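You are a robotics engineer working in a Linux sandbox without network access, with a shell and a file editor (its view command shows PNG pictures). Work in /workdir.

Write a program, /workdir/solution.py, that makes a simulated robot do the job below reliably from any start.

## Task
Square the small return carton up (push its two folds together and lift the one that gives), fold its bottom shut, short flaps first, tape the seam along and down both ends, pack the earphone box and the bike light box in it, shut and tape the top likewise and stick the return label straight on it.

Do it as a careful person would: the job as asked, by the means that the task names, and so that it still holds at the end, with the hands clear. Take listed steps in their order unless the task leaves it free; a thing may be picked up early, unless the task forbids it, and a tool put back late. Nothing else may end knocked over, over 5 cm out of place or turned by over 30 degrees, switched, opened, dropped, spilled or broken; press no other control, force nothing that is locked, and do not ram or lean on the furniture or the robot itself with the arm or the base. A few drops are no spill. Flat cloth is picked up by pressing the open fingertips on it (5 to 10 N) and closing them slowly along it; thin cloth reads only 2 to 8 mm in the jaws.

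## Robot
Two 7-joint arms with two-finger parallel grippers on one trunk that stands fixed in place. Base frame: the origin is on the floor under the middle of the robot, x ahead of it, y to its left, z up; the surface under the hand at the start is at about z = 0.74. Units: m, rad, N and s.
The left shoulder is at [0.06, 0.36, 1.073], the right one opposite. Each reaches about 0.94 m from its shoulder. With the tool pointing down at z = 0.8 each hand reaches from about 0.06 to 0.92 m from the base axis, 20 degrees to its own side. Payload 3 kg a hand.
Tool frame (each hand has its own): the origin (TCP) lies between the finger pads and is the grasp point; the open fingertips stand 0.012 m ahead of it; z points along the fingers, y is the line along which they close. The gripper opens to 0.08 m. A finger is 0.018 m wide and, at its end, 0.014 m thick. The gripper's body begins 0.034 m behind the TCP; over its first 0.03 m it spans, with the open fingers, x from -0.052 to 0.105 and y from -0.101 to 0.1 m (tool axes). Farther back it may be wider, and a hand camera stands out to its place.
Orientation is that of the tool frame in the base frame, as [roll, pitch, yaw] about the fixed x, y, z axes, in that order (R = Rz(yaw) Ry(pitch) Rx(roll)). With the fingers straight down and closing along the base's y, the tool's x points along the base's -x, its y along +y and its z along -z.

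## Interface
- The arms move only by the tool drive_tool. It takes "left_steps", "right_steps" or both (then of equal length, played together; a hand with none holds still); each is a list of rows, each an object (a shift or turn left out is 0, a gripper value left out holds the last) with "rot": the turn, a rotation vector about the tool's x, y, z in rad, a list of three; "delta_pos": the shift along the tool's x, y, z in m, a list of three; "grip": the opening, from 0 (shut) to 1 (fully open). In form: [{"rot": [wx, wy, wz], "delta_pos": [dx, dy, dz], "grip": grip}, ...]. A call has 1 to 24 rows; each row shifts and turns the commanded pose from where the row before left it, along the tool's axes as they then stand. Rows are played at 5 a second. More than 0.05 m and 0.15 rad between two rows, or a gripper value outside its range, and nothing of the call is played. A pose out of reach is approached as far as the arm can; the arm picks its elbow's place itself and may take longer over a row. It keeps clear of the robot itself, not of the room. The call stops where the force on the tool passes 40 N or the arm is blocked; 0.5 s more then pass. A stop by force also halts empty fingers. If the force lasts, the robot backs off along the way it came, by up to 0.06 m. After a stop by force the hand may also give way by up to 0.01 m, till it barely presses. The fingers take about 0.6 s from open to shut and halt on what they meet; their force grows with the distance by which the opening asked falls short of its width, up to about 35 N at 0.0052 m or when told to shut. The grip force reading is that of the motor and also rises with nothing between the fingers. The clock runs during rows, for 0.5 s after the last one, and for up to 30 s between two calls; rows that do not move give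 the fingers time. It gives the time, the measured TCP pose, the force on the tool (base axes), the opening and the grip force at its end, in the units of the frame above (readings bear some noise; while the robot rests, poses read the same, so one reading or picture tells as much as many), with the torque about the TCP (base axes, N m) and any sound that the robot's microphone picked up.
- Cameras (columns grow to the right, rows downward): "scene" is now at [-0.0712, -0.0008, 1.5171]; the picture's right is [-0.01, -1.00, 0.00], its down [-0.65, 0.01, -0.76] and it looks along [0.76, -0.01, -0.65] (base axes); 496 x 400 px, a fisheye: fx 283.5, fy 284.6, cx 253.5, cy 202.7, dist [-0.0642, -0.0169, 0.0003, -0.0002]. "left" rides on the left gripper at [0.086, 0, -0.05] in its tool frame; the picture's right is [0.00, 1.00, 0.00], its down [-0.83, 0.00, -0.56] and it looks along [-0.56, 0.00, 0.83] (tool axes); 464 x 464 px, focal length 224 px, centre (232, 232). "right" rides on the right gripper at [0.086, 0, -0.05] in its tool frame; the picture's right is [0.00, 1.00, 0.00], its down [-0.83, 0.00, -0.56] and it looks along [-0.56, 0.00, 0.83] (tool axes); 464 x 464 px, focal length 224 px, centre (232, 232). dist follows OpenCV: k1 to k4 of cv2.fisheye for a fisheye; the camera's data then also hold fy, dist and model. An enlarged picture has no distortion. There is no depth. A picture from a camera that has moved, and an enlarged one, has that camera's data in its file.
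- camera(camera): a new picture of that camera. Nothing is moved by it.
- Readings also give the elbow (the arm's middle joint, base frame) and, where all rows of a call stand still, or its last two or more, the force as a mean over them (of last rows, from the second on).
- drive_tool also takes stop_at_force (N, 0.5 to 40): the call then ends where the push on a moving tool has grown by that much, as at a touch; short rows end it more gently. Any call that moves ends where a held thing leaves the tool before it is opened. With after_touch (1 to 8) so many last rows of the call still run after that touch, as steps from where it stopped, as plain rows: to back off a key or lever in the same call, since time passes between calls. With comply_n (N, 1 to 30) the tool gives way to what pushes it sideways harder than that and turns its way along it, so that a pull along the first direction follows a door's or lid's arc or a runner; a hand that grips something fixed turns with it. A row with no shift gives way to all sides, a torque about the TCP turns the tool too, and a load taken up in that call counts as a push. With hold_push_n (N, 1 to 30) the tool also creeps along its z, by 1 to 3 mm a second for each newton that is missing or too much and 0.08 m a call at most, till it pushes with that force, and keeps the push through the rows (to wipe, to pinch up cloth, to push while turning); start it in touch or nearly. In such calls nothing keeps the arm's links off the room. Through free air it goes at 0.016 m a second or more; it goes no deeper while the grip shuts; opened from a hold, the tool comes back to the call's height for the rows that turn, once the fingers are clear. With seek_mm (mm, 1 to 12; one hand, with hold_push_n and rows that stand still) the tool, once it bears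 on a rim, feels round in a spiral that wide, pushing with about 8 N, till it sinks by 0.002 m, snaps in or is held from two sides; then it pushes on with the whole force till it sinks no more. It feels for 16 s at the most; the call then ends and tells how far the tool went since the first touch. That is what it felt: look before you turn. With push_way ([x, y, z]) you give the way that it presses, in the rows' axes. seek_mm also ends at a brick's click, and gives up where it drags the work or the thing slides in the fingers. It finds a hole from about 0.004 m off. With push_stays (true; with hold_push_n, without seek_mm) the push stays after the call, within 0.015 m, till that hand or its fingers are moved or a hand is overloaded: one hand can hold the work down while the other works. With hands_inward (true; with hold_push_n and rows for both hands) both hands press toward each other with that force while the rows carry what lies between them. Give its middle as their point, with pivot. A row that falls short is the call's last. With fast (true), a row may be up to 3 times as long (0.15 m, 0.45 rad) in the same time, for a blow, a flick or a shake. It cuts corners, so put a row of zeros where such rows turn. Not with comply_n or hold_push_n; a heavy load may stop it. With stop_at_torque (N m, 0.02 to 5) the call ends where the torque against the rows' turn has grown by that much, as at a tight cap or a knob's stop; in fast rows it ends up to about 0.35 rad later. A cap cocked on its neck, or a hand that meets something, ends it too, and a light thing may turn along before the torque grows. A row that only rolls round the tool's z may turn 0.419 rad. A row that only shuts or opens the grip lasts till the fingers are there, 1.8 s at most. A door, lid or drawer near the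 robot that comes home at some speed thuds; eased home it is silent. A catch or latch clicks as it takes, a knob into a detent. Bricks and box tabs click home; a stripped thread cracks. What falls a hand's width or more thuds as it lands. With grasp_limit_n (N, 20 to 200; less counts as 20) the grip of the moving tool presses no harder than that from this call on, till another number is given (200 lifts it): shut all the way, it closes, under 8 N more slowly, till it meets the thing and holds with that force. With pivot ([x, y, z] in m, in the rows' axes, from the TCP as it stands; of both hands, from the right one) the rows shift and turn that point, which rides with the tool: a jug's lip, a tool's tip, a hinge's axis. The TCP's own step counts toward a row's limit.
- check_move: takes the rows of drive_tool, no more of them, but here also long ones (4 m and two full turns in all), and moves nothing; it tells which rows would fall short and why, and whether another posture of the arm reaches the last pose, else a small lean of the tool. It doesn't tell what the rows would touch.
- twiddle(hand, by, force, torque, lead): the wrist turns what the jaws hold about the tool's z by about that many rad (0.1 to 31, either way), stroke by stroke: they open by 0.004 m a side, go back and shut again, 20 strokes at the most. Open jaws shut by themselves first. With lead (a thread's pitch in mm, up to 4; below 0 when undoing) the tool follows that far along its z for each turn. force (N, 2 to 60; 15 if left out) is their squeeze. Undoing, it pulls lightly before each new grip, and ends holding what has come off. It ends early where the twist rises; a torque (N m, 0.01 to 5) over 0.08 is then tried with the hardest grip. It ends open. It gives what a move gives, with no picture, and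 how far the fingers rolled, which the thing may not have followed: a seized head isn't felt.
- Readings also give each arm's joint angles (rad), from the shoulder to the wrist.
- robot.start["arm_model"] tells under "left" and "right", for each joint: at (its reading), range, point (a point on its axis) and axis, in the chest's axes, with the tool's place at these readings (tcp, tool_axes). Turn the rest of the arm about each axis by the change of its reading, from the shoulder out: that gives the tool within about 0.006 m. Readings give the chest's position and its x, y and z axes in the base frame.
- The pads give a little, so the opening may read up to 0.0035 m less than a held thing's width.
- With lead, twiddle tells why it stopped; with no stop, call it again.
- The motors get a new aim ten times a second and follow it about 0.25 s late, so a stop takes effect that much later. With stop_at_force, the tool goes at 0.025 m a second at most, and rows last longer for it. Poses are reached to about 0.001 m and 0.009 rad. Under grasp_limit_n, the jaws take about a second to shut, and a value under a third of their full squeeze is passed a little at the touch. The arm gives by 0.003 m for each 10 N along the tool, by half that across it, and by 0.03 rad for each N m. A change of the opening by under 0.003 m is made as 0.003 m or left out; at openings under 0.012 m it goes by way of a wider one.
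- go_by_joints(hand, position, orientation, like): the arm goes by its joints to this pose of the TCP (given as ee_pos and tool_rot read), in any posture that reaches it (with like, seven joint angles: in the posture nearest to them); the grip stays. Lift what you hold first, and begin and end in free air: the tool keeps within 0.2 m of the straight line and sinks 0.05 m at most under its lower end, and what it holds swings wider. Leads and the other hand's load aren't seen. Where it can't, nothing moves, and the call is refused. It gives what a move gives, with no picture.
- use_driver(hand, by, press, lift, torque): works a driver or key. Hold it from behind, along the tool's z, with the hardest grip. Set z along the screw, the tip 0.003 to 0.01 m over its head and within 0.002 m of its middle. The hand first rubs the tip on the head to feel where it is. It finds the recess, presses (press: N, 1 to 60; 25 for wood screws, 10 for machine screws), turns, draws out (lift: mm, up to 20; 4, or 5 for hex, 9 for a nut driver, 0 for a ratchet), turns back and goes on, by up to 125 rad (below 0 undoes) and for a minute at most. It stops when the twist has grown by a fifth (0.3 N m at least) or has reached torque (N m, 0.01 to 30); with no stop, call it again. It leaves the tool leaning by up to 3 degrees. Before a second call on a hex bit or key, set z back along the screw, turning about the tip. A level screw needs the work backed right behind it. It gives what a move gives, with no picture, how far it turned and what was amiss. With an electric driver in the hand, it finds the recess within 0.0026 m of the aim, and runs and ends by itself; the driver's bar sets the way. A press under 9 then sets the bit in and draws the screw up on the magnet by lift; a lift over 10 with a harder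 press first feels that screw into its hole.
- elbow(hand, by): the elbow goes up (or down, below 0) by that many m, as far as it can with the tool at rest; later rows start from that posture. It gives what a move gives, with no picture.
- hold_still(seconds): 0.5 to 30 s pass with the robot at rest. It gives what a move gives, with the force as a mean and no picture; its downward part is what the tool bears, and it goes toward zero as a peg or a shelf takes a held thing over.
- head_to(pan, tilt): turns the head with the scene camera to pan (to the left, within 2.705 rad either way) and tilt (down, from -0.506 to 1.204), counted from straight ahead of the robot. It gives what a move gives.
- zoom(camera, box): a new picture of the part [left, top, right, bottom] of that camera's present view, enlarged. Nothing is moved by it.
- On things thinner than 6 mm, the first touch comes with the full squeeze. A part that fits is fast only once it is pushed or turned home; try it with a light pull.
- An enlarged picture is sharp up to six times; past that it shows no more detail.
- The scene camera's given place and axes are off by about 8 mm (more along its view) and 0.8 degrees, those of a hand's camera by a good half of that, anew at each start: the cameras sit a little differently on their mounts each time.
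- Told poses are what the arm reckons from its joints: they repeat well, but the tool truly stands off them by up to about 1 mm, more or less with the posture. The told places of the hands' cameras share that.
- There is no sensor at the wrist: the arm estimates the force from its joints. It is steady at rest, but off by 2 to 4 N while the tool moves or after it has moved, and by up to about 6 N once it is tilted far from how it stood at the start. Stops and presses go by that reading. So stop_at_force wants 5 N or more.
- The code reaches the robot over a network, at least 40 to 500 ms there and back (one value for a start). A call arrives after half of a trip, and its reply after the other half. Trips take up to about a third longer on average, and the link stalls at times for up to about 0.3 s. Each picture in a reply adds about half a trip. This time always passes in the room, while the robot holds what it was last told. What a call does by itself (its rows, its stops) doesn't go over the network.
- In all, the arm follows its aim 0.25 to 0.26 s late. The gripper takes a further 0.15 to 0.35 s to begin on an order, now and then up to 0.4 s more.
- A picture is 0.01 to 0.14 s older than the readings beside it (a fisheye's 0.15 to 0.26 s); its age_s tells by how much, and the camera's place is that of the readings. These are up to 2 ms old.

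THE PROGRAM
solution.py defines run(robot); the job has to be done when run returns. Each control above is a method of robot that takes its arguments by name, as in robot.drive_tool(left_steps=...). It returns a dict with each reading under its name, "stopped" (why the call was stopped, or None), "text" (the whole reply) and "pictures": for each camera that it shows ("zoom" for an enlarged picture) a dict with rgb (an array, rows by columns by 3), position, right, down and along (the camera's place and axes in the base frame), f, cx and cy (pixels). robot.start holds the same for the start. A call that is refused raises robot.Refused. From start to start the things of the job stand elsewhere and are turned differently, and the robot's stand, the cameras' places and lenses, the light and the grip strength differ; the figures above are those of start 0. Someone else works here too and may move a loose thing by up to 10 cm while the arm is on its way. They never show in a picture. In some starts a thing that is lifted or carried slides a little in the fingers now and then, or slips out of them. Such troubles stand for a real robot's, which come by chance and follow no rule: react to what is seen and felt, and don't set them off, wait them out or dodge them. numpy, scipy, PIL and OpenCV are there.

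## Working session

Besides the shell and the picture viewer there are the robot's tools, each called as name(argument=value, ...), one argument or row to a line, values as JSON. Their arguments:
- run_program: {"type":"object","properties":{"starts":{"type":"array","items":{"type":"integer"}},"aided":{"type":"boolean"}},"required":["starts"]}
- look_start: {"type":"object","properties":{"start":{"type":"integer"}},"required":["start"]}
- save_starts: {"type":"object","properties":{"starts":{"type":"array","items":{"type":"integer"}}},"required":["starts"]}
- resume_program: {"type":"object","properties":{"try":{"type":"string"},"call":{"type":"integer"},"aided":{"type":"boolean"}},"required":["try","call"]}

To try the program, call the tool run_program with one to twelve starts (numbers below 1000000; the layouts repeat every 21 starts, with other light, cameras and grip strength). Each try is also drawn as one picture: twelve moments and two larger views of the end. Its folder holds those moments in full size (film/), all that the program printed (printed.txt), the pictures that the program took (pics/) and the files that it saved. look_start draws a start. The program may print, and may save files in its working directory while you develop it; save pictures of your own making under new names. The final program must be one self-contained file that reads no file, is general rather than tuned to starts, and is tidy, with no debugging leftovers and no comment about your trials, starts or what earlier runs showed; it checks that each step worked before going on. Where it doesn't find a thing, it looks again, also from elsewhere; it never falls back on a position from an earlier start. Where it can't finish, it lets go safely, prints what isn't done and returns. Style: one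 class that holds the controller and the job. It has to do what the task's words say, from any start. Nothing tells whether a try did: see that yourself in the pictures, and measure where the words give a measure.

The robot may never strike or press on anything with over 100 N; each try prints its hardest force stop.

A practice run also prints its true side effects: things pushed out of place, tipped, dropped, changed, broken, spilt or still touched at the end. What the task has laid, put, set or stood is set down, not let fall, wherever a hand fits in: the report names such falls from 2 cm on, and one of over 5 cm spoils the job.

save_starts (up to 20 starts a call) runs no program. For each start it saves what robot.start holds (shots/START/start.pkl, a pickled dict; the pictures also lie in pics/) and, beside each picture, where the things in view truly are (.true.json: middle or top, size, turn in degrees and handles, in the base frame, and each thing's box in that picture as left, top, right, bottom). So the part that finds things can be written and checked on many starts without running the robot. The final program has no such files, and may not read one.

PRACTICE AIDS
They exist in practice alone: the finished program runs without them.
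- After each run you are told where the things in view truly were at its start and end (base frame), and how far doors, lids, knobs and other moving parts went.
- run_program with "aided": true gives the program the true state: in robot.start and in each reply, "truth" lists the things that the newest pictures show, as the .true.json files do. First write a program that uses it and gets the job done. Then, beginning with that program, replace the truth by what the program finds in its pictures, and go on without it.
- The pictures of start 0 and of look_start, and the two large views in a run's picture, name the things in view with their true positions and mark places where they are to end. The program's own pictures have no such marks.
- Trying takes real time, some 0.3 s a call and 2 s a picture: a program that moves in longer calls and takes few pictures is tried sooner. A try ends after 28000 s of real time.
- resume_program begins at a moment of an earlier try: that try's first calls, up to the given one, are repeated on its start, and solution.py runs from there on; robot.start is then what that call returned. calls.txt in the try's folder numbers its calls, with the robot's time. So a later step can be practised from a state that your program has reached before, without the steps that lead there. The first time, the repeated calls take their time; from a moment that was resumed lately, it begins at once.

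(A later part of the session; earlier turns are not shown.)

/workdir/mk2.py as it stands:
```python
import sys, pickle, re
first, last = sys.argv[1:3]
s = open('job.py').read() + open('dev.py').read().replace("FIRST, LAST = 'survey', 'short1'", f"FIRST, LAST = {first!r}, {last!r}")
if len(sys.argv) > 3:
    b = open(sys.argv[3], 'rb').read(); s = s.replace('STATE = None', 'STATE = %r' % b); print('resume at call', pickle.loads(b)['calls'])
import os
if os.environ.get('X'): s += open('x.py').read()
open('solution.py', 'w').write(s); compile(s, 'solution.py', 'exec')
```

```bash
        feeder = self.things['label'].point(block(np.linspace(-0.05, 0.093, 15), span(0.059), (0,)))
        feeder = self.things['tape gun'].local(feeder)
        beside = feeder[abs(feeder[:, 0] - GUN_GRIP[0]) < 0.04, 1]
        return np.clip(beside.max(initial=-1.0) - GUN_GRIP[1] + 0.114, 0, 0.025)

    def find_gun(self):
        """Hovers over the gun. Where the feeder leaves the palm no room, the fingers draw the handle away from it."""
        def hover(gun):
            self.go('right', gun.pose(GUN_GRIP + up(0.09), down(180), 0.08), rest=2)

        self.park('right')
        for _ in range(3):
            gun = self.approach('tape gun', hover)
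            shift = self.gun_crowding()
            if shift < 0.005:
                break
            p, axes, _ = gun.pose(GUN_GRIP + vec(0, shift, 0), down(180))
            self.go('right', (p + up(0.04), axes), (p,), step=0.015, rest=1)
            self.go('right', *[(p, axes, width) for width in np.linspace(0.08, 0.02, 13)], rest=3, grasp_limit_n=200)
            self.report('gun drawn aside')
            self.grip('right', 0.05)
            self.shift('right', up(0.06), step=0.02)
            self.things['tape gun'] = frame(*gun.point(vec(0, shift, 0))[:2], gun.yaw)
        self.gun_home = self.gun_home or self.things['tape gun']

    def grip_gun(self):
        gun = self.things['tape gun']
        self.go('right', gun.pose(GUN_GRIP + up(0.04), down(180), 0.05), gun.pose(GUN_GRIP, down(180)), step=0.015, rest=1)
        self.grip('right', 0.0, limit=200)
        self.gun_slide = np.zeros(2)
        self.report('gun gripped')
        if abs(self.opening('right') - HANDLE_WIDTH) > 0.004:
            raise Trouble('the tape gun is not in the hand')

    def measure_gun_slide(self):
        """Sees how far the handle has slid toward the fingertips and pivoted between the pads."""
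        picture = self.picture('right')

        def shape(slide, pivot):
            return [picture.tcp + (handle_solid() @ down(180) @ ry(pivot).T + up(slide)) @ picture.tool.T]

        values, quality = fit([(picture, lambda rgb: np.clip(1.3 * tint(rgb, 'tape gun'), -0.3, 1.3), shape)],
                              self.gun_slide, (0.005, 15), (0.012, 0.008, 0.005, 0.003, 0.002), 0.004)
        if quality > 0.4:
            self.gun_slide = values
        self.report('gun slide %s %.2f' % (np.round(values * [1000, 1], 1), quality))

    def with_gun(self, p, axes, opening=None):
        """The hand's pose that puts the gun where a hand at the given pose would have it if it had not slid."""
        slide, pivot = self.gun_slide
        axes = axes @ ry(-pivot)
        return p - slide * axes[:, 2], axes, opening

    @staticmethod
    def gun_raising(gun):
        """Poses that turn a lying gun nearly upright while its head, too heavy for the grip, slides on the table."""
        head = gun.point(GUN_GRIP + down(180) @ ROLLER) * vec(1, 1, 0)
        spin = Rotation.from_matrix(GUN_UPRIGHT @ down(180).T).as_rotvec(degrees=True) / 120
        poses = [gun.pose(GUN_GRIP, down(180))[:2]]
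        for turn, share in zip((2, 6, 12, 20, 30, 40, 50, 60, 70, 80, 88), (0, 0, 0.03, 0.15, 0.35, 0.55, 0.75, 0.9, 1, 1, 1)):
            axes = rz(gun.yaw * (1 - share) - 0.45 * max(0, turn - 50)) @ turning(spin * turn) @ down(180)
            lean = np.hypot(*axes[:2, 2])
            height = max(-0.029 * axes[2, 2] + 0.006 * lean, -0.025 * axes[2, 2] + ROLLER_R * lean)
            poses.append((head + vec((0.68 - head[0]) * share, 0, TABLE + height + 0.001) - axes @ ROLLER, axes))
        return poses

    def take_gun(self):
        self.grip_gun()
        self.carried = SimpleNamespace(hand='right', set_down=self.lay_gun_down)
        self.go('right', *self.gun_raising(self.things['tape gun'])[1:], step=0.02, turn=0.1)
        self.shift('right', up(0.03), step=0.015)
        self.shift('right', up(0.09), step=0.03)
        self.report('raised')

    def lay_gun_down(self):
        """Lays the gun in its place, from above it or from wherever the hand is in raising it."""
        poses = [self.with_gun(*pose) for pose in self.gun_raising(self.gun_home)]
        p, axes, _ = poses[-1]
        if self.aim['right'][0][2] > p[2] + 0.02:
            self.go('right', (p + up(0.12), axes), (p + up(0.02),), step=0.03, turn=0.12)
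        self.go('right', *[pose for pose in poses[:0:-1] if pose[0][2] < self.aim['right'][0][2] + 0.005], poses[0],
                step=0.02, turn=0.1, rest=1)
        self.report('gun back')
        self.carried = None
        self.grip('right', 0.05)
        self.shift('right', up(0.09))
        self.things['tape gun'] = self.gun_home

    def tidy_gun(self):
        """Sees to it that the gun lies where it was taken from, sliding it there if need be."""
        def slide():
            self.find_gun()
            self.grip_gun()
            self.go('right', *[between(self.things['tape gun'], self.gun_home, share).pose(GUN_GRIP + up(0.001), down(180))
                               for share in np.linspace(0, 1, 8)], step=0.01, turn=0.06, rest=1)
            self.grip('right', 0.05)
            self.shift('right', up(0.09))

        for _ in range(3):
            self.search('tape gun')
            if close(self.things['tape gun'], self.gun_home, 0.02, 12):
                return
            self.attempt(slide)
        print('The tape gun may not be quite in its place.')

    # ---------------------------------------------------------------- taping

    def roller(self, x, z, slant, y=0.0):
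        """The right hand's pose with the gun's roller over the seam; slant leans the handle toward the robot."""
        axes = ry(-slant) @ GUN_UPRIGHT
        return self.with_gun(*self.at(*(vec(x, y, z) - axes @ ROLLER), axes))

    def steadying(self, x, y, z, lean):
        """The open left hand leaning out beside the carton, with its upper fingertip over a point of the top."""
        axes = down(180) @ rx(lean)
        return self.at(*(vec(x, y, CARD + z) - axes @ vec(0, -0.04, TIP)), axes, 0.08)

    def steady_carton(self):
        self.go('left', self.steadying(0.03, 0.14, 0.05, 50), self.steadying(0.03, 0.056, 0.015, 50), step=0.03)
        self.go('left', self.steadying(0.03, 0.056, -0.009, 50), step=0.005, rest=2)

    def load(self):
        """The force on the gun in the carton's axes, and its torque about the fingers."""
        return np.append(self.force('right') @ self.carton.axes, self.now['right_torque'] @ self.axes('right')[:, 2])

    def roll(self, stops, inward, push, depth, tries):
        """Rolls along one face through stops (x, z, slant), keeping up a push. Where no tape is heard to run, it
        goes back and presses harder. Gives the depth that the push needed, or None if the tape did not take."""
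        across = inward[0] < 0
        give = 0.0017 if across else 0.0005

        def pose(stop, deep):
            return self.roller(*(vec(*stop[:2]) + deep * inward), stop[2])

        def missing():
            load = self.load() - self.idle_load
            return push - (load[3] / ROLLER[0] if across else -load[[0, 2]] @ inward)

        for _ in range(3 if across else 8):
            self.go('right', pose(stops[0], depth), step=0.004, rest=3)
            self.report('press %.4f %.1f' % (depth, push - missing()))
            if missing() < 0.15 * push:
                break
            depth += min(0.8 * give * missing(), 0.004)
        for start, end in zip(stops, stops[1:]):
            for attempt in range(tries):
                if attempt:
                    self.go('right', pose(end, depth - 0.012), pose(start, depth - 0.012), step=0.006)
                    depth += 0.002
                    self.go('right', pose(start, depth), step=0.004, rest=1)
                self.heard = ''
                self.go('right', pose(end, depth), step=0.005, turn=0.05, rest=3)
                self.report('roll %s %.4f %.1f %s' % (np.round(end, 3), depth, push - missing(), self.heard))
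                if 'rip' in self.heard:
                    depth += np.clip(0.5 * give * missing(), -0.002, 0.002)
                    break
            else:
                return None
        return depth

    def tape_far_end(self, first):
        """Tapes up the far end and round its edge, and tells whether the tape took."""
        wall, top = HALF_L + CARD + ROLLER_R, CARD + ROLLER_R
        self.go('right', self.roller(wall + 0.012, -TAIL, 6), step=0.02, rest=3)
        self.idle_load[3] = self.load()[3]
        depth = self.roll([(wall, z, 6) for z in (-TAIL, -0.033, -0.009)], vec(-1, 0), 5.6, 0.008, 2)
        if depth is not None:
            self.go('right', *[self.roller(wall - ROLLER_R + (ROLLER_R - depth) * cos(angle), (top - 0.004) * sin(angle), 6)
                               for angle in range(0, 76, 15)], step=0.003)
        self.go('right', self.roller(wall + (0.004 if depth is None else -0.002), top + 0.005, 6),
                self.roller(first, top + 0.005, 0), step=0.006)
        return depth is not None

    def tape_along(self, stops, depth):
        depth = self.roll([(x, CARD + ROLLER_R, slant) for x, slant in stops], vec(0, -1), 8, depth, 5)
        if depth is None:
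            raise Trouble('the tape does not take on the seam')
        return depth

    def tape_near_end(self, depth):
        """Swings the gun round the near edge, tapes down that end and cuts the strip by tipping the gun."""
        self.go('right', *[self.roller(-HALF_L - 0.021 * sin(angle), 0.02 * cos(angle), 6 + angle * 98 / 90)
                           for angle in range(0, 91, 10)], self.roller(-HALF_L - 0.021, -0.009, 104), step=0.005, rest=3)
        self.idle_load = self.load()
        if self.roll([(-HALF_L - CARD - ROLLER_R, z, 104) for z in (-0.009, -0.033, -TAIL)], vec(1, 0), 6.5, depth, 3) is None:
            raise Trouble('the tape does not take on the near end')
        self.taped.add('near end')
        self.heard = ''
        self.go('right', *[self.roller(np.interp(slant, [24, 35, 55, 80, 104], [-0.2, -0.17, -0.155, -0.145, -0.135]), -TAIL, slant)
                           for slant in range(104, 23, -8)], self.roller(-0.2, 0.04, 18), step=0.02, turn=0.1)
        self.report('away ' + self.heard)

    def leave_carton(self):
        """Takes the left hand off the carton and lays the gun down."""
        self.shift('left', up(0.04), step=0.015)
        self.move(left=[self.at(0.0, 0.22, 0.15, down(180)), self.parked('left')], right=self.roller(-0.1, 0.07, 0),
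                  step=0.03, turn=0.12)
        self.go('right', self.roller(-0.03, 0.07, 0, -0.15), step=0.03, rest=2)
        self.measure_gun_slide()
        self.lay_gun_down()

    def break_off(self):
        """Lifts the gun clear in the middle of a strip and lays it down."""
        roller = self.carton.local(self.position('right') + self.axes('right') @ ROLLER)
        self.shift('right', up(self.rim + 0.1 - roller[2]), step=0.02, slack=1.0)
        self.leave_carton()

    def lay_strip(self):
        """Lays one strip: up the far end if the grip is strong enough to press there, along the seam and down the
        near end. A seam that is taped already only gets the last part."""
        whole = 'seam' not in self.taped
        self.find_gun()
        if whole:
            self.go('left', self.at(-0.04, 0, 0.08, down(180), 0.08))
            self.go('left', self.at(-0.04, 0, 0.05, down(180)), self.at(-0.04, 0, TIP - 0.005, down(180)), step=0.008)
        else:
            self.go('left', self.at(-0.02, 0.19, 0.14, down(180), 0.08))
            self.steady_carton()
        self.take_gun()
        first = HALF_L - 0.007 if whole else -0.02
        far_end = whole and 'far end' not in self.taped and self.now['right_finger_force'] > 28
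        over = (HALF_L + 0.035, 0.04, 0) if far_end else (first, 0.04, -8)
        self.go('right', self.roller(*over, -0.16), self.roller(*over), step=0.03, turn=0.12, rest=3)
        self.carried.set_down = self.break_off
        self.idle_load = self.load()
        self.measure_gun_slide()
        if np.any(abs(self.gun_slide) > (0.009, 4.5)):
            raise Trouble('the tape gun has slid in the fingers')
        depth = 0.001
        if whole:
            far_end = far_end and self.tape_far_end(first)
            depth = self.tape_along([(first, 0), (0.08, -4), (0.055, -8)], depth)
            if far_end:
                self.taped.add('far end')
            self.shift('left', up(0.03), step=0.01)
            self.go('left', self.at(-0.04, 0.17, 0.06, down(180)), step=0.03)
            self.steady_carton()
        stops = np.linspace(min(first, 0.055), -HALF_L + 0.004, 6 if whole else 3)
        depth = self.tape_along([(x, np.interp(x, [-0.05, 0.055], [6, -8])) for x in stops], depth)
        self.taped.add('seam')
        self.tape_near_end(depth)
        self.leave_carton()

    def seam_shows_tape(self):
        """Whether the latest pictures show tape along the seam, at the height that it has in the present stance."""
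        seam = self.carton.point(block(np.linspace(-0.1, 0.1, 11), span(0.012), (self.rim + CARD,)))
        return max(share_like(picture, 'tape', seam) for picture in self.pictures) > 0.7

    def tape_seam(self):
        self.taped = set()
        for _ in range(7):
            if {'seam', 'near end'} <= self.taped:
                self.turn_round()
            self.bring_to_work_place()
            if not self.attempt(self.lay_strip):
                self.search('tape gun')
            self.find_carton((self.stance, SHUT), (self.stance, FOLDED))
            if not self.seam_shows_tape():
                self.taped.discard('seam')
            self.flaps = SHUT if 'seam' in self.taped else self.flaps
            self.report('taped %s' % sorted(self.taped))
            if len(self.taped) == 3:
                self.tidy_gun()
                return
        raise Trouble('the tape does not hold')

    # ---------------------------------------------------------------- turning over and packing

    def flip(self):
        """Clamps the long walls between the fingertips of both hands and turns the carton end over end."""
        start, goal = self.carton, self.work_place()
        low, high, squeeze = TABLE + FLAP + WALL / 2, 0.925, -0.005

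        def clamp(place, turn, middle, gap):
            slope = np.interp(turn, [0, 60, 120, 180], [12, 0, 0, -12])
            poses = {}
            for hand in HANDS:
                axes = down(90 * SIDE[hand], slope - 90)
                tip = vec(0, SIDE[hand] * (HALF_W + CARD + gap + 0.009 * abs(sin(slope))), -0.016)
                poses[hand] = place.pose(up(middle) + ry(turn) @ (tip - TIP * axes[:, 2]), ry(turn) @ axes, 0.08)
            return poses

        self.both({hand: self.at(0, 0.2 * SIDE[hand], 0.12, down(90 * SIDE[hand], -25), 0.08) for hand in HANDS})
        self.both(clamp(start, 0, low + 0.13, 0.05), clamp(start, 0, low, 0.012))
        self.both(clamp(start, 0, low, squeeze), step=0.003, rest=2)
        self.report('clamped')
        if (self.lag('left') - self.lag('right')) @ start.axes[:, 1] < 0.005:
            raise Trouble('the carton is not between the hands')
        self.both(clamp(start, 0, low + 0.015, squeeze), clamp(goal, 0, high, squeeze), step=0.012, rest=2)
        for turns in (range(5, 91, 5), range(95, 181, 5)):
            self.both(*[clamp(goal, turn, high, squeeze) for turn in turns], rest=2)
        low = TABLE + CARD + WALL / 2
        self.both(clamp(goal, 180, low + 0.015, squeeze), step=0.015)
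        self.both(clamp(goal, 180, low, squeeze), step=0.004, rest=2)
        self.report('set down')
        self.carton = goal
        self.both(clamp(goal, 180, low, 0.015), step=0.005)
        self.both(clamp(goal, 180, low + 0.04, 0.03), clamp(goal, 180, 1.04, 0.1))
        for hand in HANDS:
            self.jump(hand, self.parked(hand), HOME[hand])

    def turn_upright(self):
        for _ in range(3):
            self.bring_to_work_place(0.02, 6)
            self.attempt(self.flip)
            self.find_carton()
            if not self.seam_shows_tape():
                self.stance, self.flaps = 'upright', OPEN
                self.find_carton()
                return
        raise Trouble('the carton cannot be turned upright')

    def spread_long_flaps(self):
        """Bends both long flaps outward so that a hand fits into the carton."""
        def hands(angle, gap=0.0, lift=0.0):
            poses = {}
            for hand in HANDS:
                axes = down(90 * SIDE[hand], -25)
                edge = vec(0, SIDE[hand] * (HALF_W + 0.058 * sin(angle) - gap), 0.058 * cos(angle) + lift)
                poses[hand] = self.at(*(edge - axes @ vec(0.009, 0, TIP)), axes, 0.05)
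            return poses

        self.both(hands(0, 0.018, 0.08))
        self.both(hands(0, 0.018), step=0.02)
        self.both(*[hands(angle, np.interp(angle, [0, 25], [0.008, 0])) for angle in range(0, 56, 5)], rest=2)
        self.wait(6)
        self.both(hands(15, 0.01), step=0.01)
        self.both(hands(15, 0.01, 0.08))

    def in_carton(self, height):
        """The left hand's pose over the middle of the carton, leaning so that its camera clears the rim."""
        return self.at(0, 0.001, height, down(90, PACKING_TILT))

    def put_box_in(self, name):
        """Takes a box and sets it down in the middle of the carton, on what lies there."""
        reach, height = self.take_box(name, PACKING_TILT)
        x, y, _ = self.aim['left'][0]
        self.go('left', (vec(0.32 + x / 2, y, 0.98), down(90, PACKING_TILT)), self.in_carton(0.14), step=0.03)
        self.go('left', self.in_carton(0.05), step=0.02, rest=2)
        self.go('left', self.in_carton(TABLE + CARD + sum(self.packed.values()) + reach + 0.005 - self.rim), step=0.008, rest=2)
        self.report('inside')
        self.carried = None
        self.grip('left', 0.075)
        self.go('left', self.in_carton(0.13), step=0.015)
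        self.packed[name] = height

    def is_inside(self, name):
        self.go('left', self.in_carton(0.13), rest=2)
        floor = self.carton.point(block(np.arange(-0.1, 0.1, 0.005), np.arange(-0.07, 0.07, 0.005), (TABLE + 0.05,)))
        share = share_like(self.picture('left'), name, floor, 0.3)
        self.report('packed %s %.3f' % (name, share))
        return share > 0.035

    def pack(self):
        self.bring_to_work_place(0.03, 7)
        self.bend_flaps(self.spread_long_flaps, SPREAD, SPREAD)
        for name in BOXES:
            for _ in range(6):
                self.set_aside(name, 0.25)
                self.attempt(self.put_box_in, name)
                inside = self.is_inside(name)
                self.find_carton()
                if inside:
                    self.packed.setdefault(name, BOXES[name][2])
                    break
                self.packed.pop(name, None)
            else:
                raise Trouble('the %s cannot be packed' % name)

    # ---------------------------------------------------------------- the label

    @staticmethod
    def scooping(label, x, z, opening):
        """The right hand leaning over a label, with the edge of its lower fingertip at a point along and above it."""
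        axes = down(270) @ rx(90 - LABEL_PITCH)
        return label.pose(vec(x, 0, z) - axes @ vec(0, opening / 2, TIP), axes, opening)

    def holding_tab(self, label, angle, opening, lift=0.0):
        """The grip on the raised tab while the rest of the label stands on its far end at an angle."""
        body = 2 * LABEL_HALF[0] - LABEL_TAB
        return self.scooping(label, LABEL_HALF[0] - body * cos(angle) - 0.01 * cos(LABEL_PITCH),
                             body * sin(angle) + 0.01 * sin(LABEL_PITCH) + lift, opening)

    def take_label(self):
        """Raises the tab that overhangs the feeder with one finger, pinches it and peels the label off."""
        wide = 0.06

        def hover(label):
            bearing = np.degrees(np.arctan2(label.y + 0.36, label.x - 0.2))
            wrist = np.clip((label.yaw - bearing) / 12, -1.2, 1.2)
            self.grip('right', wide)
            self.jump('right', self.scooping(label, -0.09, 0.06, wide), [np.radians(bearing), 0.5, 0.0, 2.1, wrist, 0.2, -1.57 - 1.4 * wrist])
            self.wait(0.5)

        def raising(angle, opening, back=0.0):
            edge = vec(LABEL_TAB - LABEL_HALF[0] - 0.028 * cos(angle) - back, 0.028 * sin(angle))
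            return self.scooping(label, *(edge + 0.019 * vec(cos(LABEL_PITCH), -sin(LABEL_PITCH))), opening)

        label = self.approach('label', hover)
        self.go('right', self.scooping(label, -0.064, 0.005, wide), raising(-10, wide, 0.009), step=0.01)
        self.go('right', raising(-10, wide), step=0.004, rest=1)
        self.go('right', *[raising(angle, wide) for angle in range(-5, LABEL_PITCH + 1, 5)], rest=1)
        self.go('right', *[raising(LABEL_PITCH, width) for width in np.linspace(wide, 0, 16)], rest=4, grasp_limit_n=200)
        self.report('label pinched')
        self.go('right', *[self.scooping(label, x, z, 0) for x, z in ((-0.035, 0.025), (-0.05, 0.06), (-0.08, 0.16))], step=0.01)
        self.report('label peeled')

    def label_place(self):
        return frame(*self.carton.point(vec(0, HALF_W / 2, 0))[:2], self.carton.yaw, self.rim + CARD)

    def stick_label(self):
        """Lays the label on the front flap, far end first; the left hand pins it while the right lets go."""
        def pin(y, z):
            return self.steadying(0.042, y, z, 54)

        self.take_label()
        place = self.label_place()
        self.jump('right', self.holding_tab(place, LABEL_PITCH + 5, 0, 0.06), [0.7, 0.5, 0.0, 1.9, -0.9, 0.55, 0.1])
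        self.report('label over')
        self.go('right', self.holding_tab(place, LABEL_PITCH + 5, 0, 0.01), step=0.02)
        self.go('right', *[self.holding_tab(place, angle, 0) for angle in range(LABEL_PITCH + 5, -1, -5)], step=0.005, rest=2)
        self.report('label laid')
        self.go('left', pin(0.17, 0.1), pin(0.12, 0.015))
        self.go('left', pin(0.063, 0.012), pin(0.063, -0.007), step=0.006, rest=2)
        self.report('label pinned')
        self.go('right', *[self.holding_tab(place, 0, width) for width in (0.012, 0.02)], rest=3)
        self.shift('right', place.axes @ vec(-0.035, 0, 0.003), step=0.004, rest=2)
        self.report('label left')
        self.shift('right', place.axes @ vec(-0.035, -0.03, 0.08), step=0.015)
        self.jump('right', self.parked('right'), HOME['right'])
        self.go('left', pin(0.07, 0.04), step=0.01)
        self.report('label free')

    def press_label(self, label):
        """Presses the label on with the fingertips, from its far end to its tab."""
        for x in (0.035, 0.005, -0.025, -0.04):
            self.go('left', label.pose(vec(x, 0, 0.035), down(180), 0.025))
            self.go('left', label.pose(vec(x, 0, TIP - 0.005), down(180)), step=0.006, rest=4)
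            self.report('label pressed')
            self.go('left', label.pose(vec(x, 0, 0.035), down(180)), step=0.01)

    def see_label_on_carton(self):
        """The label's place on the front flap in the latest pictures, or None."""
        place = self.label_place()
        shape = slab_shape(*LABEL_HALF, self.rim + CARD + 0.001)
        views = [(picture, likeness(picture, 'label'), shape) for picture in self.pictures]
        values, quality = fit(views, (place.x, place.y, place.yaw), (0.01, 0.01, 6), (0.02, 0.012, 0.008, 0.005, 0.004), 0.008)
        self.report('label seen %s %.1f %.2f' % (np.round(place.local(vec(*values[:2], 0))[:2] * 1000, 1), values[2] - place.yaw, quality))
        return frame(*values, place.origin[2]) if quality > 0.4 else None

    def label_carton(self):
        if not self.front_is_left:
            self.turn_round()
        for _ in range(3):
            self.bring_to_work_place(0.02, 7)
            self.search('label')
            self.attempt(self.stick_label)
            self.find_carton()
            label = self.see_label_on_carton()
            if label and self.attempt(self.press_label, label):
                self.find_carton()
                label = self.see_label_on_carton()
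                if label and close(label, self.label_place(), 0.02, 8):
                    self.park(*HANDS)
                    return
                raise Trouble('the label does not sit straight')
        raise Trouble('the label cannot be stuck on')

    # ---------------------------------------------------------------- the job

    def report(self, what):
        pass

    def steps(self):
        return [('find the things', self.survey), ('clear the work area', self.clear_work_area),
                ('square the carton', self.square_up), ('stand it bottom up', self.stand_bottom_up),
                ('fold the bottom', self.fold_shut), ('tape the bottom', self.tape_seam),
                ('turn it upright', self.turn_upright), ('pack the boxes', self.pack),
                ('fold the top', self.fold_shut), ('tape the top', self.tape_seam), ('stick the label on', self.label_carton)]

    def run(self):
        steps = self.steps()
        for done, (_, step) in enumerate(steps):
            try:
                step()
            except self.mishaps as mishap:
                self.let_go()
                print('Stopped:', mishap)
                print('Not done:', ', '.join(name for name, _ in steps[done:]))
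                return
        print('The carton is packed, taped and labelled.')


def run(robot):
    Job(robot).run()
EOF
sed -i "s/^GUN_GRIP = /PACKING_TILT = 16\nGUN_GRIP = /" p1.py; cat p1.py p2.py > job.py; python3 -c "import job"; wc -l job.py; python3 -m pyflakes job.py 2>&1 | head
```

```text
0 [-0.2 -1.8] -6.4 0.84; 0 [ 1.1 -2.3] -6.5 0.72; 13 [-0.7 -1.4] -5.5 0.88; 16 [ 0.4 -2.1] -6.6 0.83; 16 [ 1.8 -2. ] -4.9 0.77; 16 [ 0.4 -2.5] -8.0 0.8; 2 [-0.6 -1.4] -5.4 0.8; 2 [ 0.8 -0.7] -1.6 0.86; 4 [ 2.2 -2.6] -6.3 0.98; 4 [ 3.3 -2.3] -4.3 0.95; 4 [ 2.7 -2.9] -6.9 0.91; 6 [ 2.2 -0.9] -0.9 0.82; 6 [ 1.3 -1.6] -4.2 0.9; 6 [ 1.2 -1.7] -4.6 0.88; 6 [ 3.  -1.5] -1.8 0.87; 9 [ 0.5 -0.4] -0.9 0.87; 9 [ 11.4 -19. ] -50.7 0.76; 1442 job.py
python3.13: No module named pyflakes
```

```bash
cd /workdir && ls && wc -l job.py dev.py mk2.py && sed -n 1,420p job.py
```

```text
base.py
dev.py
el.sh
exp.py
exp0.py
job.py
kin.py
last.sh
lg.sh
looks.py
lr.sh
mk.sh
mk2.py
mont.py
old
p1.py
p2.py
pics
runs
see.py
shots
solution.py
sq.py
start0
tmp
tv.py
tv2.py
vis.py
x.py
 1442 job.py
  119 dev.py
    8 mk2.py
 1569 total
"""Squares, folds, tapes, packs and labels the small return carton with two arms."""
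from types import SimpleNamespace

import cv2
import numpy as np
from scipy.spatial.transform import Rotation

Trouble = RuntimeError

# The robot. Lengths are in metres, angles in degrees, joint angles in radians.
HANDS = ('left', 'right')
SIDE = {'left': 1, 'right': -1}
HOME = {'left': [-0.13, -0.36, 0.0, 2.25, 0.0, 1.27, -0.13], 'right': [0.33, -0.37, -0.17, 2.25, -0.06, 1.27, 0.18]}
LOOKOUTS = ((0.5, 0.3, 1.16, 180), (0.6, 0.3, 1.12, 140), (0.55, 0.16, 1.2, 180), (0.62, 0.22, 1.1, 215))
TIP = 0.012
CAMERA = np.array([0.086, 0.0, -0.05])

# The carton: its measures, the height of its upper hinges in each stance and the angles at which its flaps rest.
TABLE = 0.74
HALF_L, HALF_W, WALL, FLAP, CARD = 0.11, 0.075, 0.096, 0.076, 0.0035
RIMS = {'flat': TABLE + 0.045, 'lying': TABLE + 0.12, 'bottom up': TABLE + FLAP + WALL, 'upright': TABLE + CARD + WALL}
OPEN, SPREAD, FOLDED, SHUT = (0, 0, 0, 0), (-28, -28, 0, 0), (52, 52, 88, 88), (90, 90, 90, 90)
SHORT_FOLD = 69

# The boxes (width, length, height), the tape gun and the label.
BOXES = {'earphone box': (0.054, 0.088, 0.034), 'bike light box': (0.046, 0.115, 0.040)}
PACKING_TILT = 16
GUN_GRIP = np.array([-0.051, -0.017, TABLE + 0.029])
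GUN_UPRIGHT = np.array([[0.0, 1, 0], [0, 0, 1], [1, 0, 0]])
ROLLER = np.array([-0.191, -0.0345, 0.0])
ROLLER_R, HANDLE_WIDTH, TAIL = 0.011, 0.022, 0.056
LABEL_HALF, LABEL_TAB, LABEL_PITCH, FEEDER = (0.05, 0.033), 0.03, 60, 0.815

# How far each thing's tint stands out from the table's.
CONTRAST = {'carton': 0.118, 'tape': 0.45, 'earphone box': 1.0, 'bike light box': 0.8, 'tape gun': 1.1, 'label': 0.9}


# -------------------------------------------------------------------- geometry

def vec(*values):
    return np.array(values, float)


def up(height):
    return vec(0, 0, height)


def sin(degrees):
    return np.sin(np.radians(degrees))


def cos(degrees):
    return np.cos(np.radians(degrees))


def turning(rotation_vector):
    return Rotation.from_rotvec(rotation_vector, degrees=True).as_matrix()


def rx(degrees):
    return turning([degrees, 0, 0])


def ry(degrees):
    return turning([0, degrees, 0])


def rz(degrees):
    return turning([0, 0, degrees])


def wrap(angle, period=360.0, middle=0.0):
    return (angle - middle + period / 2) % period - period / 2 + middle


def down(camera_side, tilt=0.0):
    """Fingers down, the hand camera toward an azimuth and raised by a tilt."""
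    return rz(camera_side) @ np.diag([1.0, -1.0, -1.0]) @ ry(tilt)


def frame(x, y, yaw, z=0.0):
    """A place on the table, which carries points and hand poses (position, axes, opening) to and from the base frame."""
    origin, axes = vec(x, y, z), rz(yaw)
    return SimpleNamespace(x=x, y=y, yaw=yaw, origin=origin, axes=axes,
                           point=lambda p: origin + p @ axes.T, local=lambda p: (p - origin) @ axes,
                           pose=lambda p, turn, opening=None: (origin + axes @ p, axes @ turn, opening))


def between(start, goal, share):
    return frame(*(vec(start.x, start.y, start.yaw) * (1 - share) + vec(goal.x, goal.y, goal.yaw) * share))


def close(one, other, distance, angle):
    return np.hypot(one.x - other.x, one.y - other.y) < distance and abs(one.yaw - other.yaw) < angle


# -------------------------------------------------------------------- shapes, as lists of convex solids

def block(xs, ys, zs):
    return np.array([(x, y, z) for x in xs for y in ys for z in zs], float)


def span(half, middle=0.0):
    return middle - half, middle + half


def placed(solids, x, y, yaw, z=0.0):
    axes = rz(yaw)
    return [solid @ axes.T + vec(x, y, z) for solid in solids]


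def sleeve(shear, lower, upper):
    """The carton's walls and flaps about its middle. Flap angles run: left, right, near, far."""
    solids = []
    sides = ((90, HALF_L, HALF_W, 0.0), (-90, HALF_L, HALF_W, 0.0), (180, HALF_W, HALF_L, 0.004), (0, HALF_W, HALF_L, 0.004))
    for (turn, half, out, drop), low, high in zip(sides, lower, upper):
        panels = [block((0, CARD), span(half + CARD / 2), span(WALL / 2 - drop / 2))]
        for side, angle in ((-1, low), (1, high)):
            flap = block((0, CARD), span(half - 0.002), (0, FLAP)) @ ry(-angle).T + up(WALL / 2 - drop)
            panels.append(flap * vec(1, 1, side))
        solids += placed([panel + vec(out, 0, 0) for panel in panels], 0, 0, turn)
    return [solid @ np.array([[1, 0, 0], [sin(shear), cos(shear), 0], [0, 0, 1]]) for solid in solids]


def carton_shape(stance, flaps):
    """The carton in a stance and with its upper flaps at given angles, by its place and its shear."""
    def shape(x, y, yaw, shear=0.0):
        if stance == 'flat':
            return placed([block(span(FLAP + WALL / 2), span(HALF_L + HALF_W - CARD), (0, 0.012)),
                           block(span(WALL / 2), span(HALF_L + HALF_W), (0, 0.012))], x, y, yaw, TABLE)
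        if stance == 'lying':
            solids = [solid[:, [2, 0, 1]] for solid in sleeve(shear, OPEN, OPEN)]
            return placed(solids, x, y, yaw, TABLE + CARD + HALF_W * cos(shear))
        return placed(sleeve(shear, OPEN if stance == 'bottom up' else SHUT, flaps), x, y, yaw, RIMS[stance] - WALL / 2)
    return shape


def slab_shape(half_length, half_width, *levels):
    return lambda x, y, yaw: placed([block(span(half_length), span(half_width), levels)], x, y, yaw)


def handle_solid():
    return block((-0.1005, 0.029), span(0.0104), span(0.0155, 0.001))


def gun_shape(x, y, yaw):
    hub = [(0.0367 + 0.0366 * cos(a), 0.009 + 0.0366 * sin(a), TABLE + 0.058) for a in range(0, 360, 20)]
    return placed([handle_solid() + GUN_GRIP, np.array(hub)], x, y, yaw)


def model(kind):
    """The shape of a loose thing, the level of its plan, the period of its turn and the hand that looks for it."""
    if kind in BOXES:
        width, length, height = BOXES[kind]
        return slab_shape(length / 2, width / 2, TABLE, TABLE + height), TABLE + height, 180, 'left'
    if kind == 'label':
        return slab_shape(*LABEL_HALF, FEEDER + 0.0015), FEEDER, 180, 'right'
    return gun_shape, TABLE + 0.05, 360, 'right'


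# -------------------------------------------------------------------- pictures

def project(picture, points):
    local = (points - picture.position) @ picture.axes
    return picture.centre + picture.f * local[..., :2] / np.maximum(local[..., 2:], 1e-3)


def sample(image, pixels):
    flat = pixels.reshape(-1, pixels.shape[-2], 2).astype(np.float32)
    return cv2.remap(image, flat, None, cv2.INTER_LINEAR, borderValue=[np.nan] * 3).reshape(pixels.shape[:-1] + image.shape[2:])


def colours(picture, points):
    return sample(cv2.blur(picture.rgb, (3, 3)), project(picture, points))


def cover(picture, solids):
    mask = np.zeros(picture.rgb.shape[:2], np.float32)
    for solid in solids:
        hull = cv2.convexHull(np.clip(project(picture, solid), -3000, 3000).astype(np.float32))
        cv2.fillConvexPoly(mask, np.round(hull * 16).astype(np.int32), 1.0, shift=4)
    return mask


def grid(z, step):
    xs, ys = np.meshgrid(np.arange(0.45, 1.06, step), np.arange(-0.66, 0.68, step), indexing='ij')
    return np.dstack([xs, ys, np.full_like(xs, z)])


def tint(rgb, kind):
    r, g, b = np.moveaxis(np.log(rgb + 2.0), -1, 0)
    return {'carton': 2 * g - r - b, 'tape': g - b, 'earphone box': b - np.maximum(r, g),
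            'bike light box': g - np.maximum(r, b), 'tape gun': r - g - np.maximum(g - b, 0),
            'label': np.minimum(g, b)}[kind] / CONTRAST[kind]


def likeness(picture, kind):
    """A function that tells how much a colour is that of a kind of thing: 0 for the table's, 1 for the thing's."""
    table = sample(cv2.blur(picture.rgb, (5, 5)), project(picture, grid(TABLE, 0.01)[12:50, 20:122]))
    table = table[np.isfinite(table[..., 0])]
    level = np.percentile(tint(table, kind), 35 if kind == 'carton' else 50) if table.size else 0
    return lambda rgb: np.clip(np.nan_to_num(tint(rgb, kind) - level), -0.3, 1.3)


def share_like(picture, kind, points, least=0.5):
    """The share of some points that show a kind of thing's colour."""
    return np.mean(likeness(picture, kind)(colours(picture, points[None])) > least)


def outline(picture, solids, piece):
    """Pieces of the solids' common outline, as weights on their corners, with outward normals and chords."""
    corners = np.vstack(solids)
    pixels = project(picture, corners)
    weights, chords, first = [], [], 0
    for solid in solids:
        hull = first + cv2.convexHull(pixels[first:first + len(solid)].astype(np.float32), returnPoints=False)[:, 0]
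        first += len(solid)
        for i, j in zip(hull, np.roll(hull, -1)):
            count = int(np.linalg.norm(corners[j] - corners[i]) / piece + 0.6)
            for share in (np.arange(count) + 0.5) / max(count, 1):
                weights.append(np.bincount([i, j], [1 - share, share], len(corners)))
                chords.append((pixels[j] - pixels[i]) / count)
    weights, chords = np.array(weights), np.array(chords)
    normals = chords[:, ::-1] * vec(1, -1) / (np.linalg.norm(chords, axis=1, keepdims=True) + 1e-9)
    beyond = project(picture, weights @ corners) + 2 * normals
    free = sample(cover(picture, solids), beyond[None])[0] < 0.1
    return weights[free], normals[free], chords[free]


def edges(picture, like, pixels, normals, chords, step):
    """Where a thing's colour ends near pieces of its outline, in pixels outward, and how clearly."""
    along = chords[:, None, None] * np.linspace(-0.45, 0.45, 9)[:, None]
    across = normals[:, None, None] * (step[:, None] * np.arange(-20, 21))[..., None, None]
    profile = sample(picture.rgb, pixels[:, None, None] + along + across).mean(2)
    profile[~np.isfinite(profile).all((1, 2))] = 0
    alike = like(profile)
    best = 6 + np.cumsum(alike - alike.mean(1, keepdims=True), 1)[:, 6:34].argmax(1)
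    near = np.take_along_axis(profile, (best[:, None] + np.arange(-5, 7))[..., None], 1)
    inner, outer = near[:, :3].mean(1), near[:, -3:].mean(1)
    way = inner - outer - 0.7 * (inner - outer).mean(1, keepdims=True)
    inside = np.einsum('nkc,nc->nk', near - outer[:, None], way) / (((inner - outer) * way).sum(1, keepdims=True) + 1e-6)
    return (best - 25.5 + np.clip(inside, 0, 1).sum(1)) * step, like(inner) - like(outer)


def fit(views, guess, spread, reaches, piece):
    """Adjusts values till the shape of each view (picture, likeness, shape) lies on the edges in its picture.
    Also gives the share of the outlines that does."""
    values, spread, quality = vec(*guess), vec(*spread), 0.0
    for reach in reaches:
        found = []
        for picture, like, shape in views:
            solids = shape(*values)
            weights, normals, chords = outline(picture, solids, piece)
            if len(weights) == 0:
                return values, 0.0
            points = weights @ np.vstack(solids)
            pixels = project(picture, points)
            scale = picture.f / np.maximum((points - picture.position) @ picture.axes[:, 2], 1e-3)
            miss, clarity = edges(picture, like, pixels, normals, chords, np.maximum(0.6, reach / 14 * scale))
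            moves = [project(picture, weights @ np.vstack(shape(*(values + 1e-3 * step)))) - pixels for step in np.diag(spread)]
            found.append(np.column_stack([miss / scale, clarity, (np.array(moves) * normals).sum(2).T / scale[:, None] / 1e-3]))
        miss, clarity, slope = np.hsplit(np.vstack(found), [1, 2])
        change = np.zeros((len(values), 1))
        for width in (1.0, 0.5, 0.3, 0.2, 0.15):
            weight = np.clip(2.5 * clarity - 0.3, 0, 1) / ((width * reach) ** 2 + (miss - slope @ change) ** 2)
            change = np.linalg.solve(slope.T @ (weight * slope) + np.eye(len(values)),
                                     slope.T @ (weight * miss) - ((values - guess) / spread)[:, None])
        values += change[:, 0] * spread
        quality = np.mean((clarity > 0.3) & (abs(miss - slope @ change) < 0.8 * reach))
    return values, quality


def spots(pictures, kind, shape, z, period, leftmost=1.0):
    """For each turn of a shape: how well its plan matches the pictures on a level, and its best place."""
    step = 0.004
    points = grid(z, step)
    plan = np.min([np.clip(likeness(picture, kind)(colours(picture, points)), 0, 1) for picture in pictures], 0)
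    gaps = np.ones((5, 5) if kind in ('carton', 'tape gun') else (11, 11))
    plan = cv2.morphologyEx(plan, cv2.MORPH_CLOSE, gaps) * (points[..., 1] < leftmost)
    found = []
    for yaw in np.arange(-period / 2, period / 2, 5):
        mask = np.zeros((131, 131), np.uint8)
        solids = shape(0, 0, yaw)
        for solid in [np.vstack(solids)] if kind == 'carton' else solids:
            cv2.fillConvexPoly(mask, cv2.convexHull(np.round(solid[:, 1::-1] / step + 65).astype(np.int32)), 1)
        ring = cv2.dilate(mask, np.ones((9, 9))) - mask
        score = cv2.filter2D(plan, -1, mask / mask.sum() - ring / ring.sum(), borderType=cv2.BORDER_CONSTANT)
        where = np.unravel_index(score.argmax(), score.shape)
        found.append((score[where], (*points[where][:2], yaw)))
    return found


class Job:
    """Drives the robot and does the job, step by step, looking after each step whether it worked."""

    def __init__(self, robot):
        self.robot = robot
        self.mishaps = (Trouble, robot.Refused)
        self.now = robot.start
        self.aim = {hand: (self.position(hand), self.axes(hand)) for hand in HANDS}
        self.heard = ''
        self.mounts = {hand: (np.zeros(3), np.zeros(3)) for hand in HANDS}
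        self.pictures = []
        self.things = {}
        self.carton = frame(0.7, 0.0, 0.0)
        self.stance, self.flaps = 'flat', OPEN
        self.front_is_left = True
        self.gun_line = 0.0
        self.gun_home = None
        self.gun_slide = np.zeros(2)
        self.idle_load = np.zeros(4)
        self.taped = set()
        self.packed = {}
        self.carried = None

    # ---------------------------------------------------------------- motion

    def position(self, hand):
        return np.array(self.now[hand + '_ee_pos'], float)

    def axes(self, hand):
        return Rotation.from_euler('xyz', self.now[hand + '_tool_rot']).as_matrix()

    def force(self, hand):
        return np.array(self.now.get(hand + '_mean force') or self.now[hand + '_ft_force'], float)

    def opening(self, hand):
        return self.now[hand + '_grip_width']

    def lag(self, hand):
        """How far something holds a hand off its aim."""
        return self.position(hand) - self.aim[hand][0]

    def note(self, reply):
        self.now = reply
        self.heard += ' '.join(line for line in reply['text'].splitlines() if line.startswith('heard'))
        return reply

    def plan(self, paths, step, turn):
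        """Cuts way points (position, axes, opening) into rows; also gives the aim after each row."""
        rows, aims = {hand: [] for hand in paths}, {hand: [] for hand in paths}
        last = {hand: self.aim[hand] for hand in paths}
        for k in range(max(len(path) for path in paths.values())):
            legs, count = {}, 1
            for hand, path in paths.items():
                p, axes, opening = (tuple(path[min(k, len(path) - 1)]) + (None, None))[:3]
                shift = p - last[hand][0]
                spin = np.zeros(3) if axes is None else Rotation.from_matrix(last[hand][1].T @ axes).as_rotvec()
                legs[hand] = shift, spin, opening
                count = max(count, int(np.ceil(max(np.linalg.norm(shift) / step, np.linalg.norm(spin) / turn) - 1e-6)))
            for hand, (shift, spin, opening) in legs.items():
                for _ in range(count):
                    p, axes = last[hand]
                    row = {'delta_pos': (axes.T @ shift / count).tolist(), 'rot': (spin / count).tolist()}
                    if opening is not None:
                        row['grip'] = float(np.clip(opening / 0.08, 0, 1))
                    last[hand] = p + shift / count, axes @ Rotation.from_rotvec(spin / count).as_matrix()
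                    rows[hand].append(row)
                    aims[hand].append(last[hand])
        return rows, aims

    def move(self, left=None, right=None, step=0.04, turn=0.14, rest=0, slack=0.01, **options):
        """Moves one hand or both through way points. A stop is trouble, and so is ending over slack short."""
        paths = {hand: way if isinstance(way, list) else [way] for hand, way in zip(HANDS, (left, right)) if way is not None}
        rows, aims = self.plan(paths, step, turn)
        for hand in paths:
            rows[hand] += [{'delta_pos': [0.0, 0.0, 0.0]}] * rest
            aims[hand] += aims[hand][-1:] * rest
        total = len(next(iter(rows.values())))
        size = int(np.ceil(total / np.ceil(total / 24)))
        for first in range(0, total, size):
            steps = {hand + '_steps': rows[hand][first:first + size] for hand in paths}
            resting = {hand: (self.position(hand), self.axes(hand)) for hand in HANDS if hand not in paths}
            reply = self.note(self.robot.drive_tool(**steps, **options))
            short = [hand for hand in paths if hand + ' hand out of reach' in reply['text']]
            for hand in paths:
                arrived = not reply['stopped'] and hand not in short
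                self.aim[hand] = aims[hand][min(first + size, total) - 1] if arrived else (self.position(hand), self.axes(hand))
            if reply['stopped']:
                self.aim.update(resting)
                raise Trouble(reply['stopped'])
            if any(np.linalg.norm(self.position(hand) - aims[hand][-1][0]) > slack for hand in short):
                raise Trouble('the %s hand cannot reach its aim' % short[0])
            if short:
                return

    def go(self, hand, *ways, **options):
        self.move(**{hand: list(ways)}, **options)

    def both(self, *ways, **options):
        """Moves both hands through way points, each given as a pose for either hand."""
        self.move(**{hand: [way[hand] for way in ways] for hand in HANDS}, **options)

    def shift(self, hand, by, **options):
        self.go(hand, (self.aim[hand][0] + by,), **options)

    def jump(self, hand, pose, like):
        """Goes to a pose by the joints, in the posture nearest to the given one."""
        turn = Rotation.from_matrix(pose[1] @ ry(1e-3)).as_euler('xyz')
        try:
            reply = self.robot.go_by_joints(hand=hand, position=pose[0].tolist(), orientation=turn.tolist(), like=list(like))
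        except self.robot.Refused:
            self.go(hand, pose[:2], step=0.03, turn=0.08)
            return
        self.note(reply)
        self.aim[hand] = (self.position(hand), self.axes(hand)) if reply['stopped'] else pose[:2]
        if reply['stopped']:
            raise Trouble(reply['stopped'])

    def grip(self, hand, opening, limit=None):
        options = {} if limit is None else {'grasp_limit_n': limit}
        self.note(self.robot.drive_tool(**{hand + '_steps': [{'grip': opening / 0.08}]}, **options))

    def wait(self, seconds):
        self.note(self.robot.hold_still(seconds=seconds))

    @staticmethod
    def parked(hand):
        return vec(0.5, 0.3 * SIDE[hand], 1.16), down(180)
```

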